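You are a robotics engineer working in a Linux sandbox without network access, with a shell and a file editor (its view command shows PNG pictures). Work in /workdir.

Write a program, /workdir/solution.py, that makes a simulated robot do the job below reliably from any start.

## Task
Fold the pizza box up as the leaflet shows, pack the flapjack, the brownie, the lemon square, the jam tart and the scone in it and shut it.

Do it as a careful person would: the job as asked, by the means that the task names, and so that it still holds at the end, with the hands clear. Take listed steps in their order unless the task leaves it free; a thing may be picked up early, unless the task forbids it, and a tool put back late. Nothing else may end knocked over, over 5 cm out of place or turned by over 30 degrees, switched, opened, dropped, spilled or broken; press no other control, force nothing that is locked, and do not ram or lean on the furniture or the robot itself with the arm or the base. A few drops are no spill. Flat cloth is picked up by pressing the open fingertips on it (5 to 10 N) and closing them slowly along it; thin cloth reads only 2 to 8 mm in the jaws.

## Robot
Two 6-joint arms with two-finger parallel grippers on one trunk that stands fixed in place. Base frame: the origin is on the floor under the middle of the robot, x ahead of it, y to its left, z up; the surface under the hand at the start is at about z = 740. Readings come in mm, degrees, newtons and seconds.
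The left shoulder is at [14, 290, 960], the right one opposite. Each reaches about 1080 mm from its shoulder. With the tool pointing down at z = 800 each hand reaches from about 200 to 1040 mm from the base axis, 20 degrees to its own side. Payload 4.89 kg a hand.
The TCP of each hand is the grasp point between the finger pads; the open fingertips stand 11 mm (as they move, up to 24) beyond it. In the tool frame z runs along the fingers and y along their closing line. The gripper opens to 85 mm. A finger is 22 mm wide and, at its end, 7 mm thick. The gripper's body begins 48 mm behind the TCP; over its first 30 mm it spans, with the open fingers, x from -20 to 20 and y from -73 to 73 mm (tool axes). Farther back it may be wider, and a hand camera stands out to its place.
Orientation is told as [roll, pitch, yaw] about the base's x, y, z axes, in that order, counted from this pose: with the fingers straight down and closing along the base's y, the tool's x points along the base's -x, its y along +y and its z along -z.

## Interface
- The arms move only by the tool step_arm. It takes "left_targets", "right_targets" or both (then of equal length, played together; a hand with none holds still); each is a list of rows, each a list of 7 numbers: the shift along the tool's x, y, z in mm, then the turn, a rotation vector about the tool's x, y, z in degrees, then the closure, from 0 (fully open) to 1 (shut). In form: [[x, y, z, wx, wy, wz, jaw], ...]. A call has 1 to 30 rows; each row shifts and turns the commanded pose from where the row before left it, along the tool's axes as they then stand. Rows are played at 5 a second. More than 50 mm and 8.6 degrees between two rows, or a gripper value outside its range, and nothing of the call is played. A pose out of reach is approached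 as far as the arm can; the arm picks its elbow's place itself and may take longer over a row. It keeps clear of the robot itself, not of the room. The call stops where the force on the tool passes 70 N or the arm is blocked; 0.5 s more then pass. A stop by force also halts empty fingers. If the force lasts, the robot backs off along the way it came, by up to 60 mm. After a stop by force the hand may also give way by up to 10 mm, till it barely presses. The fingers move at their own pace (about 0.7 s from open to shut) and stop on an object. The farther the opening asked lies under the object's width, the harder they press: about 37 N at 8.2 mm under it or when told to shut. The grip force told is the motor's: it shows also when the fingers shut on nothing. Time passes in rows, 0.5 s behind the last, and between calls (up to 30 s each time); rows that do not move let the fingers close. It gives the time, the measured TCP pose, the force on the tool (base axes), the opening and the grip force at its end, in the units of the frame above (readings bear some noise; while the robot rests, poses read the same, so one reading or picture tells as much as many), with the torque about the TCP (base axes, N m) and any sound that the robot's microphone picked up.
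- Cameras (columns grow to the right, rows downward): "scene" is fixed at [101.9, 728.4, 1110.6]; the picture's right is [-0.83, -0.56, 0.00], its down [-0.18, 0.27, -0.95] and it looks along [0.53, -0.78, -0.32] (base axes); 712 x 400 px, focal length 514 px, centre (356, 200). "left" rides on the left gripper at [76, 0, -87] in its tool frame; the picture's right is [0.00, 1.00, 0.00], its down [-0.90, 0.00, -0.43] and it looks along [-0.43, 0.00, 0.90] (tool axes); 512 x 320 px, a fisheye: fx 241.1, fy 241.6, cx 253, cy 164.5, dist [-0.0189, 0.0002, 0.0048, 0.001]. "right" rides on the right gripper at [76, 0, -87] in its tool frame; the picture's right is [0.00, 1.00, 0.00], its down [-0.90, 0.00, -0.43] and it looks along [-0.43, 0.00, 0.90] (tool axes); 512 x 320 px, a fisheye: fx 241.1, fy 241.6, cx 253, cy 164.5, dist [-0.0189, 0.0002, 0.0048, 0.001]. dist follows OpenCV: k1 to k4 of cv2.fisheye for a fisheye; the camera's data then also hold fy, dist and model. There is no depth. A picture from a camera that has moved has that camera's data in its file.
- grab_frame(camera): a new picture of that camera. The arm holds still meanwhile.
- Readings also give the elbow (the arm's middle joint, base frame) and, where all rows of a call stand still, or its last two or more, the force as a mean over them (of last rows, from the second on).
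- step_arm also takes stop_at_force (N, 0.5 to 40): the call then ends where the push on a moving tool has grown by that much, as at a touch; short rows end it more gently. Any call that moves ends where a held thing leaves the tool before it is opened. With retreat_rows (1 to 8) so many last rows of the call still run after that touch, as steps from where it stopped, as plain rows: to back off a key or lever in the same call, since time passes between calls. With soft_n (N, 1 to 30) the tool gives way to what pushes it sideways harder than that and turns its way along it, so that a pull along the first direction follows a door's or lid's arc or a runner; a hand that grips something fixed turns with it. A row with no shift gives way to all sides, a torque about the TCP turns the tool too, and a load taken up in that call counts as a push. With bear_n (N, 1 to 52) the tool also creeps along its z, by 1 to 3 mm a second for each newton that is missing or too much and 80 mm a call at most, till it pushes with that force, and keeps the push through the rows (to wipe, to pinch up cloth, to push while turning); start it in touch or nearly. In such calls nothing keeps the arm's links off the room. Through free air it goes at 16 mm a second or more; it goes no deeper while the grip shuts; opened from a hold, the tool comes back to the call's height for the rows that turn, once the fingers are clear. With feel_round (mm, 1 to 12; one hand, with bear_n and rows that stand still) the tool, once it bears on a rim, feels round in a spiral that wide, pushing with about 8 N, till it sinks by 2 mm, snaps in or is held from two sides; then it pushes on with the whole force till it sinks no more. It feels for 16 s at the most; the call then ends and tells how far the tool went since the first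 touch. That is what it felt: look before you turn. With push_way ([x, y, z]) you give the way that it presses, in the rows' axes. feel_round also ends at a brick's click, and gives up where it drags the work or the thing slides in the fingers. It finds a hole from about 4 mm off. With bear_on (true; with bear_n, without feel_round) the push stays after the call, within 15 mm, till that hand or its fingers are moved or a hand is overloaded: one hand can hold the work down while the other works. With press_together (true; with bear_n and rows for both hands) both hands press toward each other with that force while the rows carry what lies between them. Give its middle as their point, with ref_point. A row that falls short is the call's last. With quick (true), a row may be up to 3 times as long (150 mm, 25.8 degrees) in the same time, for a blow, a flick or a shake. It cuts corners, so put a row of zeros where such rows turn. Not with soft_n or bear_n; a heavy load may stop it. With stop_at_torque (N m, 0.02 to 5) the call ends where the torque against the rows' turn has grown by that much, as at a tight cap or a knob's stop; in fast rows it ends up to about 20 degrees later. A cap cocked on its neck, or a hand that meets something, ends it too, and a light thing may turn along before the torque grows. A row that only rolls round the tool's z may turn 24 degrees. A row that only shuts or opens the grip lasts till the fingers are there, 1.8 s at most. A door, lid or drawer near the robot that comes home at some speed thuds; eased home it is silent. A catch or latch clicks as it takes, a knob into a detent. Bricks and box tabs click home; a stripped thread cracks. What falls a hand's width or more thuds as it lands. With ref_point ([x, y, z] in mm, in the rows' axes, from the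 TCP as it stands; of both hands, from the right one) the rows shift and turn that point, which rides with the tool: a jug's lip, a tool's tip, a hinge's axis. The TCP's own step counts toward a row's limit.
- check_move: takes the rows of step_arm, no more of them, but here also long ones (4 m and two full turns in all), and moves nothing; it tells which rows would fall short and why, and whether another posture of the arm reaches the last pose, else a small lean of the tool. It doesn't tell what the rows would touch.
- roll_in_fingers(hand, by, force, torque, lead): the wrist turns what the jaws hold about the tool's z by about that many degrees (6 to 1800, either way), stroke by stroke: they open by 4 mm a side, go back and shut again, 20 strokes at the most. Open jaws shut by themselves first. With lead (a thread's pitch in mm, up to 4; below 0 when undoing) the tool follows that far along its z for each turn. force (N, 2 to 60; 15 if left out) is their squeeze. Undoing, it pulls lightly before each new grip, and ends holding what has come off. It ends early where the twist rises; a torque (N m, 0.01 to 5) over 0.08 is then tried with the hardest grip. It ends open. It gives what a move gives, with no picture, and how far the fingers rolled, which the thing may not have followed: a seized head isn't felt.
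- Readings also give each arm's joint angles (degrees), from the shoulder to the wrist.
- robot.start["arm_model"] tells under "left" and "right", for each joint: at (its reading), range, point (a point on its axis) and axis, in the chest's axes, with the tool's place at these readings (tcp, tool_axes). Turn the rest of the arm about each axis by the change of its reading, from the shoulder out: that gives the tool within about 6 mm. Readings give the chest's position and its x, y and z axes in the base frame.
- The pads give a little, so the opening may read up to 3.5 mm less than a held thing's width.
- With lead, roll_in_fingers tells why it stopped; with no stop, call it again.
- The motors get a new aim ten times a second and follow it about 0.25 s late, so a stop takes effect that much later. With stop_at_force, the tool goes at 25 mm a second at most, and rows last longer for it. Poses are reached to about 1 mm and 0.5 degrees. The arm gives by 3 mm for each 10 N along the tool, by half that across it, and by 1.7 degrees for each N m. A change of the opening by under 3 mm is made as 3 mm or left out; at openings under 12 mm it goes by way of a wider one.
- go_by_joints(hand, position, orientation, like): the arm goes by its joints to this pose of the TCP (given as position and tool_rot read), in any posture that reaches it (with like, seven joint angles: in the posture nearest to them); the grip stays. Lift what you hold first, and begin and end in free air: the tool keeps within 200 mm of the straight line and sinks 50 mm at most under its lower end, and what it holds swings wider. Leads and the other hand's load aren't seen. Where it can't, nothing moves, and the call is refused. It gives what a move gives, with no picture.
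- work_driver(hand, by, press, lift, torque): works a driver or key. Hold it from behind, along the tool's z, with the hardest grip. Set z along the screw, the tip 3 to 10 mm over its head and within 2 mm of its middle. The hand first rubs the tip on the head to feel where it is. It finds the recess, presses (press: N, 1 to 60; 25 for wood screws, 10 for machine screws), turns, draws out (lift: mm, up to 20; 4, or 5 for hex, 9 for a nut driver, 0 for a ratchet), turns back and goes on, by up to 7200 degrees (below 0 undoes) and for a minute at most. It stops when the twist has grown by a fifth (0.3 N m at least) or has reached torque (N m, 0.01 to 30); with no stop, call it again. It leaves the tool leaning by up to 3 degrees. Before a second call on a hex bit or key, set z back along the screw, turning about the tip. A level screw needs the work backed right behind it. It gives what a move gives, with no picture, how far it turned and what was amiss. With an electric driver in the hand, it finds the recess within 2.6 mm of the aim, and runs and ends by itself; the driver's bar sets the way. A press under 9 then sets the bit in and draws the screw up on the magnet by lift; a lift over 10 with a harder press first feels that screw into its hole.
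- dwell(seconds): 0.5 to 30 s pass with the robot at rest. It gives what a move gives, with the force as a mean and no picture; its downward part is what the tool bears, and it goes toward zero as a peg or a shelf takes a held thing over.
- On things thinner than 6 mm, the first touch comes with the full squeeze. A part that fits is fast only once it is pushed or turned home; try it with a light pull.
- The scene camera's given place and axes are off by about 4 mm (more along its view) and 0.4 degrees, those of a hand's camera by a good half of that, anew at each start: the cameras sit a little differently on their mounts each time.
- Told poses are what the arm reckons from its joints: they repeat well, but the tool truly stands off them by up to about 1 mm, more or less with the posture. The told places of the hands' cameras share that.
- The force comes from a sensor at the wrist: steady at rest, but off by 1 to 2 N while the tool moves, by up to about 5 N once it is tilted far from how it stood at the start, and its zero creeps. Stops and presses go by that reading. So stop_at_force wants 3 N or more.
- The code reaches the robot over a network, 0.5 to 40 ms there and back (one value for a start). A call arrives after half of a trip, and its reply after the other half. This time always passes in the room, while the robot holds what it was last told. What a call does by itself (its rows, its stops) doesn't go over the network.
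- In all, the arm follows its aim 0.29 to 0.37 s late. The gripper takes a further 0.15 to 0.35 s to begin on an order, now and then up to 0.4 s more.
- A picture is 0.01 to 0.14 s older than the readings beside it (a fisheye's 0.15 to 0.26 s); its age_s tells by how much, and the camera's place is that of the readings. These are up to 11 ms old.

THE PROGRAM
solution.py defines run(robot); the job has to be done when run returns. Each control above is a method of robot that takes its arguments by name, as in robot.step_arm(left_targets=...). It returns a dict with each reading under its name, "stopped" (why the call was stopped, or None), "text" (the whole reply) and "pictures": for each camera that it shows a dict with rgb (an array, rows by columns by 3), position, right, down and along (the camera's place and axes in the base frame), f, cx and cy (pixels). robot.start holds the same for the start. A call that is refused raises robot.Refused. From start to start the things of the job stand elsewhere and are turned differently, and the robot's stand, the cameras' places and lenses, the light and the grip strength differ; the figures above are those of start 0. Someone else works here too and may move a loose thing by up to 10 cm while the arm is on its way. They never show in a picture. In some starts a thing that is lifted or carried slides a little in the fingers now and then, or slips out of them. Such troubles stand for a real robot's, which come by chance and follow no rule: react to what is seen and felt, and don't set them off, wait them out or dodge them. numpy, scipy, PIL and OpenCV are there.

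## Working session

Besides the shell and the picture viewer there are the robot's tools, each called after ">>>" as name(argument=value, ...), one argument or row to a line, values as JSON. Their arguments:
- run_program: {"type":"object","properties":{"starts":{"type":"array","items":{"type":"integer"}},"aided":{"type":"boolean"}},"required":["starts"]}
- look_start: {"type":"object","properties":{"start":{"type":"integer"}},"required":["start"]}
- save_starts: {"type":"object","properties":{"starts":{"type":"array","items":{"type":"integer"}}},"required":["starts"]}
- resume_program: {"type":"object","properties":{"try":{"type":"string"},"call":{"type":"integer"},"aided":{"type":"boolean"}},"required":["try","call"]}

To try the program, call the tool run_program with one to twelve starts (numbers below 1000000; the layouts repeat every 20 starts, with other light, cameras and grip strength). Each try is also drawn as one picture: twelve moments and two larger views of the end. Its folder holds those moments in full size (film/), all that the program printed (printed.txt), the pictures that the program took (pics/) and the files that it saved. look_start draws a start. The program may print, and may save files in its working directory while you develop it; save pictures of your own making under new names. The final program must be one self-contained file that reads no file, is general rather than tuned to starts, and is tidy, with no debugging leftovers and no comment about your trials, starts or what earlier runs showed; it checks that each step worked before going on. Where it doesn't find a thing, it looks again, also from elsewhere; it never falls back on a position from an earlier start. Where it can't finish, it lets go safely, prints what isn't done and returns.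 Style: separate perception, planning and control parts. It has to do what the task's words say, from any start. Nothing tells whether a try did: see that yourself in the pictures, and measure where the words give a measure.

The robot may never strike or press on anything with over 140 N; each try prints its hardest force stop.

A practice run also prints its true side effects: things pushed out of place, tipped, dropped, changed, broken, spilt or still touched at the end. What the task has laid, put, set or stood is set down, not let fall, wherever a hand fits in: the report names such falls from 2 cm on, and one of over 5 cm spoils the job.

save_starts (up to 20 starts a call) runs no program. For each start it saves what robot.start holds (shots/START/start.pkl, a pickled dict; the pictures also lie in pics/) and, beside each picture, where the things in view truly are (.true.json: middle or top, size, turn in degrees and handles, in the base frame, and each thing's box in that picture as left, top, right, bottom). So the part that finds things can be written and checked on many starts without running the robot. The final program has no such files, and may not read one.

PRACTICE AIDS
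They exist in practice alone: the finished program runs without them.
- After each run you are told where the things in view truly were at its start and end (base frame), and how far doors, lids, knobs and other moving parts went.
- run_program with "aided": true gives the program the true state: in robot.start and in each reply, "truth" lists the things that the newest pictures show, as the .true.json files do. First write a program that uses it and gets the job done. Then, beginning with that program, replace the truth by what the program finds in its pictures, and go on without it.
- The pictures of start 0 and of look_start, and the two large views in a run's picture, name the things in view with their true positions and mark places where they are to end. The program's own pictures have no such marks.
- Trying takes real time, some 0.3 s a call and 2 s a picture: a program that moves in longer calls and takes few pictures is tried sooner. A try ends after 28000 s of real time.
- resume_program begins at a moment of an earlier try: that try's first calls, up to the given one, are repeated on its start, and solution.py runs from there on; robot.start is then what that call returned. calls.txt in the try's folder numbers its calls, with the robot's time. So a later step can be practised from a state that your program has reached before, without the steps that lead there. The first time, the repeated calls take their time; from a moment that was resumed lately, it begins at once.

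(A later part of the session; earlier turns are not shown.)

```bash
cd /workdir; ls; wc -l src/*
```

```text
__pycache__
pics
runs
shots
solution.py
src
start0
w
  172 src/0_head.py
  253 src/1_see.py
  129 src/2_cakes.py
   51 src/3_eyes.py
  335 src/4_plan.py
  134 src/5_rig.py
  436 src/6_job.py
 1510 total
```

```bash
cd /workdir; cat src/6_job.py
```

```text
class Job:
    """The steps of the job. Each tells whether it is seen or felt to have worked."""

    def __init__(self, robot):
        self.rig = Rig(robot)
        self.eyes = Eyes(self.rig)
        self.blank = None       # the box as it was first found
        self.cakes = {}         # where each cake that is still to be packed was last seen
        self.packed = set()
        self.carrying = None    # the transfer under way, while the fingers are shut on a cake

    @property
    def box(self):
        return self.eyes.box

    def go(self, hand, *path, **options):
        return self.rig.go(hand, *self.box.path(path), **options)

    def travel(self, goals, height=95.0):
        self.rig.travel({hand: self.box.pose(goal) for hand, goal in goals.items()}, height)

    def run(self):
        steps = [
            ("find the blank", self.find_blank),
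            *[(f"fold the {fold.crease} up", partial(self.fold_panel, fold)) for fold in SIDES],
            *[(f"turn the {ear.crease} in", partial(self.turn_ear, ear)) for ear in FRONT_EARS],
            ("crease the inner wall", partial(self.fold_panel, INNER_WALL)),
            ("lift the front wall", self.lift_front_wall),
            ("roll the front wall over and latch it", self.latch_front_wall),
            *[(f"turn the {ear.crease} in", partial(self.turn_ear, ear)) for ear in BACK_EARS],
            *[(f"crease the {fold.crease}", partial(self.fold_panel, fold)) for fold in (*WINGS, FLAP)],
            ("raise the back wall and the lid", self.raise_lid),
            ("push the box to where both hands can work on it", self.push_box),
            *[(f"pack the {cake.name}", partial(self.pack, cake)) for cake in CAKES],
            ("see that all cakes lie in the box", self.check_packing),
            ("tuck the wings in", self.tuck_wings),
            ("press the lid shut", self.shut_lid),
        ]
        for index, (name, step) in enumerate(steps):
            if not self.achieve(name, step):
                self.let_go()
                print("Not done:", "; ".join(name for name, _ in steps[index:]))
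                return
        print("The box is folded, packed and shut.")

    def achieve(self, name, step):
        for _ in range(4):
            try:
                if step():
                    return True
                print(f"Could not {name} at this go.")
            except Trouble as trouble:
                print(f"Could not {name} at this go: {trouble}.")
                self.let_go()
        return False

    def let_go(self):
        """Sets down what is held, frees the fingers and lifts both hands clear."""
        try:
            self.set_down()
            for hand in HANDS:
                self.rig.resync(hand)
                aim = self.rig.aim[hand]
                if aim.gap < 30 and self.rig.pose(hand).gap > 1.5:
                    self.rig.go(hand, *[aim.opened(40)] * 3)
                self.rig.rise(hand, max(20.0, TABLE + 130 - aim.tip[2]))
        except Trouble as trouble:
            print(f"Could not let go cleanly: {trouble}.")

    # ---- finding the blank -----------------------------------------------------------

    def find_blank(self):
        rig, eyes = self.rig, self.eyes
        if not eyes.discover(eyes.views()):
            rig.travel({hand: at_tip([480, y, TABLE + 330], facing(0, 15), OPEN)
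                        for hand, y in zip(HANDS, (250, -150))}, 300)
            if not eyes.discover(eyes.views()):
                return False
        before, views = self.box, []
        for poses in CALIBRATION_POSES:
            rig.move({hand: [before.pose(pose)] for hand, pose in poses.items()})
            views += eyes.views()
        if not eyes.discover(views[-3:]) or np.linalg.norm(self.box.origin - before.origin) > 8:
            return False
        eyes.calibrate(views)
        self.blank = self.box
        return True

    # ---- folding ---------------------------------------------------------------------

    def take_positions(self, hand, pose, pin, pin_axes=None, newtons=40):
        """Brings a hand over its work and pins the card with the other, after a fresh look."""
        holder = other(hand)
        spot = at_tip([*pin, CARD], AWAY[holder] if pin_axes is None else pin_axes)
        if np.linalg.norm(self.box.pose(spot).tip - self.rig.pose(holder).tip) > 6:
            for _ in range(3):
                before = self.box
                self.travel({hand: pose.shifted(y=100 if hand == "left" else -100)}, 80)
                self.travel({holder: spot.shifted(z=45)}, 80)
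                if np.linalg.norm(self.eyes.look().origin - before.origin) < 12:
                    break
            self.rig.hold_down(holder, self.box.pose(spot), newtons)
        self.travel({hand: pose}, 80)
        self.eyes.look()

    def fold_panel(self, fold):
        crease = fold.crease
        self.take_positions(fold.hand, fold.finger(fold.width + 6, 80), fold.pin)
        if self.box[crease] < 7:
            self.pry(fold)
            if self.eyes.look({crease: 21 if fold is INNER_WALL else 12})[crease] < 6:
                return False
        for hold in (fold.hold, 2 * fold.hold):
            if self.box[crease] >= fold.rest - 2.5 - 6 * (fold is INNER_WALL):
                break
            self.swing(fold, hold)
            if fold in SIDES:       # On the way over, its ears meet the floor and bend outward.
                self.eyes.assume({name: -11 for name in CREASES if PANELS[name].parent == crease}, 4.0)
            self.eyes.look({crease: fold.rest})
        return self.box[crease] >= fold.least

    def pry(self, fold):
        """Lifts a flat panel by friction: a fingertip presses on its edge and arcs upward."""
        hand, edge, push, stiffness = fold.hand, fold.width, 19.0, 2.2
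        peak = 60 if fold is INNER_WALL else 40
        if fold is INNER_WALL:      # Its crease lies just beyond another that yields with it.
            edge -= 1.5
        self.go(hand, fold.finger(edge + 4, 20), *[fold.finger(edge + 4, 5)] * 3)
        unloaded, radius = self.rig.force(hand), edge - push / stiffness
        way = [(edge + 4, 1), (edge + 3, -2), (edge, -2), (edge - 3, -2), (radius, -2), (radius, -2),
               (radius, 1), (radius, 4), (radius, 4), (radius, 4)]
        self.go(hand, *[fold.finger(out, up) for out, up in way])
        felt = (self.rig.force(hand) - unloaded) @ self.box.axes @ fold.out
        radius -= np.clip((push - felt) / stiffness, -3, 4)
        top = edge * sind(peak)
        self.go(hand, *fold.arc(radius, 5, 20), *fold.arc(radius, 20, peak),
                fold.finger(edge * cosd(peak) + 4, top), fold.finger(edge + 3, top - 6), fold.finger(edge + 5, 8))

    def swing(self, fold, hold):
        """Takes a lifted panel well past its place, so that it springs back to it."""
        angle = self.box[fold.crease]
        there, back = inner_wall_swing(angle) if fold is INNER_WALL else fold.swing(max(angle, 12), fold.peak)
        beside = fold.finger(fold.width * cosd(angle) + 6, max(1, fold.width * sind(angle) - 10))
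        if angle > 30:
            self.go(fold.hand, beside.shifted(z=45))
        self.go(fold.hand, beside, there[0], *there, *[there[-1]] * 2)
        if hold:
            self.rig.wait(hold)
        self.go(fold.hand, *back, back[-1].shifted(z=55))

    def turn_ear(self, ear):
        for there, back in ear.sweeps():
            if all(in_reach(self.rig.bases[ear.hand], pose) for pose in self.box.path(there)):
                break
        above = there[0].shifted(z=60)
        if ear.end == "front":
            self.take_positions(ear.hand, above, (0, -15))
        else:
            self.take_positions(ear.hand, above, (0, 15), facing(0, 0, 19), 25)
        self.go(ear.hand, there[0].shifted(z=25), there[0])
        self.go(ear.hand, *there[1:], *[there[-1]] * 5, step=10)
        self.go(ear.hand, *back, back[-1].shifted(z=70))
        side = f"{ear.side} side"
        return self.eyes.look({ear.crease: 90, side: self.box[side]})[ear.crease] > 70

    def lift_front_wall(self):
        """Lifts the front wall by its inner wall, far enough for a finger to get under it."""
        curl = self.box["inner wall"]
        self.take_positions("left", on_inner_wall(0, curl, 30, 40), INNER_WALL.pin)
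        self.go("left", on_inner_wall(0, curl, 30), *[on_inner_wall(0, curl, 0)] * 3)
        if self.rig.pose("left").gap < 1.5:
            self.go("left", *[on_inner_wall(0, curl, 30)] * 3, on_inner_wall(0, curl, 30, 40))
            self.eyes.look({"inner wall": curl})
            return False
        self.go("left", *[on_inner_wall(wall, curl - wall / 5, 0) for wall in range(8, 57, 8)],
                on_inner_wall(40, curl - 4, 0), on_inner_wall(26, curl - 2, 0),
                *[on_inner_wall(26, curl - 2, 40)] * 3, on_inner_wall(26, curl - 2, 40, 45))
        return self.eyes.look({"front wall": 24, "inner wall": curl})["front wall"] > 15

    def latch_front_wall(self):
        """Raises the front wall, rolls the inner wall over the ears and clicks its tabs home."""
        rig = self.rig
        self.take_positions("left", FRONT_WALL_RAISE[0], INNER_WALL.pin)
        self.go("left", *FRONT_WALL_RAISE)
        self.go("left", *FRONT_WALL_ROLL, step=4, spin=5)
        self.go("left", *[astride_front_wall(z, 5) for z in (24, 24, 24, 20, 20, 16, 16, 13, 13)])
        wall_y = self.box.local(rig.pose("left").tip)[1]
        rig.rise("right", 70)
        self.go("right", over_tab(-20, 110), over_tab(wall_y - 3, 75))
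        latched = any(self.press_tabs(wall_y + shift) for shift in (-3, -7, 1))
        self.go("right", over_tab(-20, 110))
        if not latched:
            pin = at_tip([*INNER_WALL.pin, CARD], AWAY["right"])
            self.travel({"right": pin.shifted(z=45)})
            rig.hold_down("right", self.box.pose(pin), 40)
            self.go("left", *FRONT_WALL_ROLL[::-1], *FRONT_WALL_RAISE[-3::-1])
            self.eyes.assume({"front wall": 52, "wall top": 33, "inner wall": 86}, 8.0)
            return False
        self.go("left", *[astride_front_wall(13, 45)] * 3, astride_front_wall(95, 45))
        self.eyes.assume({"front wall": 90, "wall top": 85, "inner wall": 95, "far side": 89, "near side": 89,
                          "far front ear": 90, "near front ear": 90}, 0.7)
        return True

    def press_tabs(self, y):
        """Presses on the rolled wall, harder and harder. Tells whether its tabs clicked."""
        rig = self.rig
        self.go("right", over_tab(y, 66), over_tab(y, 58), step=5)
        rig.heard = ""
        for z in range(52, 30, -3):
            self.go("right", over_tab(y, z), over_tab(y, z), step=3)
            if rig.heard.count("click") >= 2 or rig.force("right")[2] > 52:
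                break
        self.go("right", over_tab(y, 70))
        return "click" in rig.heard

    def raise_lid(self):
        """Lifts the lid by its flap, gets a finger behind it and bends it well over."""
        rig = self.rig
        self.travel({"right": on_flap(0, self.box["flap"], 0, 40, 70).shifted(y=-70)})
        self.travel({"left": at_tip([0, 83, 100], facing(0, 0, 40))})
        self.eyes.look()
        rig.hold_down("left", self.box.pose(at_tip([0, 83, 53], facing(0, 0, 40))), 30)
        if self.box["back wall"] + self.box["lid"] < 11:
            lift = next((way for way in lid_lifts(self.box["flap"]) if rig.reaches("right", self.box.path(way[::3]))), None)
            if lift is None:
                raise Trouble("the flap is out of reach")
            self.go("right", *lift)
            box = self.eyes.look({"back wall": 15, "lid": 1})
            if box["back wall"] + box["lid"] < 9:
                return False
        push = lid_push(self.box["back wall"] + self.box["lid"])
        self.go("right", push[0].shifted(z=130), *push, push[-1])
        rig.wait(8)
        self.go("right", *push[-3:5:-2], at_tip([0, -300, 190], AWAY["right"]))
        rig.rise("left", 40)
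        self.travel({"left": at_tip([20, 200, 200], facing(0, 15), OPEN), "right": LOOKOUTS[0][1]}, 150)
        box = self.eyes.look({"back wall": 45, "lid": 28, "far wing": 39, "near wing": 39})
        return box["back wall"] > 33 and box["lid"] > 20

    def push_box(self):
        shift = box_shift(self.box)
        if shift:
            self.travel({"left": at_front(112, 70)})
            self.eyes.look()
            self.go("left", at_front(104, 18))
            self.go("left", at_front(93 - shift, 18), step=10)
            self.go("left", at_front(110 - shift, 18), at_front(130 - shift, 130))
            self.eyes.box = self.box.but(dict(zip("xy", self.box.point([0, -shift, 0]))))
            self.eyes.look()
        return not box_shift(self.box)

    # ---- packing ---------------------------------------------------------------------

    def survey(self, wanted):
        """Looks from one place after another, noting the cakes that show. Tells whether this one did."""
        glimpses = {cake: [] for cake in CAKES if cake not in self.packed}
        for hand, lookout in LOOKOUTS:
            lookout = self.blank.pose(lookout)
            if not in_reach(self.rig.bases[hand], lookout):
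                continue
            self.park(other(hand))
            self.rig.travel({hand: lookout}, CARRY)
            view, = self.eyes.views(hand)
            for cake, earlier in glimpses.items():
                seen = can_show(view, cake) and find_cake(view, cake, lookout.tip, 240)
                if seen:
                    if any(np.linalg.norm(seen.place - old.place) < 9 for old in earlier):
                        self.cakes[cake] = seen
                    earlier.append(seen)
            if wanted in self.cakes:
                return True
        return False

    def park(self, hand):
        pose = within_reach(self.rig.bases[hand], self.blank.pose(PARKED[hand]))
        if np.linalg.norm(self.rig.aim[hand].tip - pose.tip) > 20:
            self.rig.travel({hand: pose}, CARRY)

    def choose_transfer(self, cake):
        neighbours = [(each, seen) for each, seen in self.cakes.items() if each is not cake]
        for transfer in plan_transfers(self.box, self.rig.bases, cake, self.cakes[cake], neighbours)[:12]:
            self.park(other(transfer.hand))
            if self.rig.reaches(transfer.hand, [transfer.pick(CARRY / 2, OPEN), transfer.pick(0, OPEN),
                                                *transfer.carry(self.box, OPEN), transfer.put(0, OPEN)]):
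                return transfer
        del self.cakes[cake]
        raise Trouble(f"the {cake.name} is out of reach")

    def hover_over(self, cake):
        """Brings a hand over a cake, looking again as it comes. Gives the plan for taking it."""
        for _ in range(4):
            if cake not in self.cakes and not self.survey(cake):
                raise Trouble(f"the {cake.name} is not to be seen")
            transfer = self.choose_transfer(cake)
            hand, above = transfer.hand, transfer.pick(55, cake.width + 13)
            crosses_lid = (self.box.local(self.rig.aim[hand].tip)[1] > -280) != (self.box.local(above.tip)[1] > -90)
            self.rig.travel({hand: above}, CARRY if crosses_lid else 95.0)
            view, = self.eyes.views(hand)
            if not can_show(view, cake):
                return transfer
            seen = find_cake(view, cake, transfer.source, 20)
            if seen is None:
                self.cakes.clear()
                continue
            self.cakes[cake] = seen
            twist = 0.0 if cake.round else wrap(seen.yaw + 90 - transfer.source_yaw, cake.symmetry)
            if abs(twist) < 12:
                return replace(transfer, source=seen.place, source_yaw=transfer.source_yaw + twist)
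        raise Trouble(f"the {cake.name} is not where it seemed to be")

    def holds_cake(self):
        transfer = self.carrying
        if self.rig.grip(transfer.hand) > 0.6:
            return True
        view, = self.eyes.views(transfer.hand)
        tip = self.rig.pose(transfer.hand).tip
        return find_cake(view, transfer.cake, tip, 14, tip[2] - GRIP_DEPTH - 2) is not None

    def set_down(self):
        """Ends a transfer that went wrong: a cake still in the fingers goes back where it was."""
        transfer = self.carrying
        if transfer is None:
            return
        hand, cake = transfer.hand, transfer.cake
        if self.holds_cake():
            gap = self.rig.aim[hand].gap
            self.rig.travel({hand: transfer.pick(25, gap)}, CARRY)
            self.rig.go(hand, transfer.pick(0, gap), step=8)
        self.carrying = None
        self.cakes.pop(cake, None)
        self.rig.go(hand, *[self.rig.aim[hand].opened(cake.width + 10)] * 3)

    def pack(self, cake):
        rig = self.rig
        transfer = self.hover_over(cake)
        hand, wide, loose = transfer.hand, cake.width + 13, cake.width + 6
        rig.go(hand, transfer.pick(24, wide))
        if rig.go(hand, transfer.pick(0, wide), step=3, stop_at_force=3.5):
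            del self.cakes[cake]
            raise Trouble(f"the fingers met something beside the {cake.name}")
        self.carrying = transfer
        for tight in (cake.grip, cake.grip - 1):
            rig.go(hand, *[transfer.pick(0, cake.width + 4)] * 2)
            rig.go(hand, transfer.pick(0, tight))
            if rig.grip(hand) > 0.9 or rig.pose(hand).gap < cake.grip - 0.3:
                break
        rig.go(hand, transfer.pick(14, tight), step=4, still_holds=self.holds_cake)
        if not self.holds_cake():
            raise Trouble(f"the {cake.name} did not come along")
        rig.go(hand, transfer.pick(35, tight), *transfer.carry(self.box, tight), still_holds=self.holds_cake)
        if not self.holds_cake():
            raise Trouble(f"the {cake.name} was lost on the way")
        rig.go(hand, *[transfer.put(lift, tight) for lift in (45, 24, 14, 8, 3, 0, -1.5, -1.5)])
        self.carrying = None
        del self.cakes[cake]
        rig.go(hand, *[transfer.put(-1.5, loose)] * 3, transfer.put(20, loose), transfer.put(70, loose))
        view, = self.eyes.views(hand)
        seen = find_cake(view, cake, transfer.target, 25)
        if seen and not is_packed(self.box, seen):
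            self.cakes[cake] = seen
            return False
        self.packed.add(cake)
        return True

    def check_packing(self):
        """Looks into the box. A cake that doesn't show there is looked for all round it."""
        for hand in HANDS:
            self.park(hand)
        self.eyes.look()
        self.travel({"left": at_tip([10, 20, 130], facing(0, 15), OPEN)})
        view, = self.eyes.views("left")
        sightings = {cake: find_cake(view, cake, self.box.origin, 70) for cake in CAKES if can_show(view, cake)}
        strays = []
        for cake, seen in sightings.items():
            if not (seen and is_packed(self.box, seen)):
                self.packed.discard(cake)
                if self.survey(cake) and not is_packed(self.box, self.cakes[cake]):
                    strays.append(cake)
                    self.pack(cake)
        return not strays

    # ---- shutting --------------------------------------------------------------------

    def follow_lid(self, states, **options):
        """Moves both hands through states of the lid, given as arguments of `at_wings`."""
        poses = [at_wings(*state) for state in states]
        self.rig.move({hand: [self.box.pose(pose[hand]) for pose in poses] for hand in HANDS}, **options)

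    def tuck_wings(self):
        """Squeezes both wings in and brings the lid down by them, till they hold in the box."""
        rig = self.rig
        upright = ["back wall", "lid", "far wing", "near wing"]
        box = self.eyes.look({crease: self.box[crease] for crease in upright})
        beside = at_wings(box["back wall"], box["lid"], 135, 8)
        self.travel({"right": beside["right"].shifted(y=-60, z=85).opened(0)}, 240)
        self.travel({hand: pose.shifted(z=60) for hand, pose in beside.items()}, 210)
        box = self.eyes.look({crease: self.box[crease] for crease in upright})
        wall, lid = box["back wall"], box["lid"]
        self.follow_lid([(wall, lid, 130, 8)])
        self.follow_lid([(wall, lid, x, np.interp(x, [82, 108], [22, 8])) for x in (102, 90, 77, 77)], step=7)
        first, second = lid_descent(wall, lid)
        self.follow_lid([(*state, 77) for state in first], step=9)
        self.eyes.look({"back wall": first[-1][0], "lid": first[-1][1] - 2, "far wing": 97, "near wing": 97})
        self.follow_lid([(*state, 77) for state in second], step=9)
        self.follow_lid([(*second[-1], x) for x in (77, 84, 100, 104)])
        rig.move({hand: [rig.aim[hand].shifted(z=70)] for hand in HANDS})
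        self.travel({"left": at_tip([30, 150, 170], facing(0, 15)), "right": at_tip([30, -230, 170], facing(0, 15))})
        box = self.eyes.look({"back wall": 90, "lid": 74, "far wing": 88, "near wing": 88})
        return box["back wall"] + box["lid"] > 150 and min(box["far wing"], box["near wing"]) > 70

    def shut_lid(self):
        rig, upright = self.rig, facing(0)
        now = self.box["back wall"] + self.box["lid"] - 90.5
        self.travel({"left": on_top(now, upright).shifted(z=12)})
        if self.go("left", on_top(now, upright), on_top(91, upright), step=2.5, stop_at_force=11):
            if self.box.local(rig.pose("left").tip)[2] > 58:
                self.guide_flap()
                return False
        self.travel({"left": at_tip([30, 150, 170], facing(0, 15))})
        rig.wait(3)
        box = self.eyes.look({"back wall": 90, "lid": 90})
        return box["back wall"] + box["lid"] > 175

    def guide_flap(self):
        """The flap has landed on the front wall: one hand nudges it in as the other presses."""
        self.travel({"left": at_flap(115, 90), "right": on_top(72, AWAY["right"]).shifted(z=20)})
        self.go("right", on_top(75, AWAY["right"]), step=6)
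        self.go("left", at_flap(92, 68), at_flap(80, 65), at_flap(78, 65), step=6)
        self.go("right", on_top(81, AWAY["right"]), step=3, stop_at_force=11)
        self.go("left", at_flap(100, 75))
        self.travel({"left": at_tip([30, 150, 170], facing(0, 15)), "right": at_tip([30, -230, 170], facing(0, 15))})
        self.eyes.look({"back wall": 90, "lid": 81})


def run(robot):
    Job(robot).run()
```

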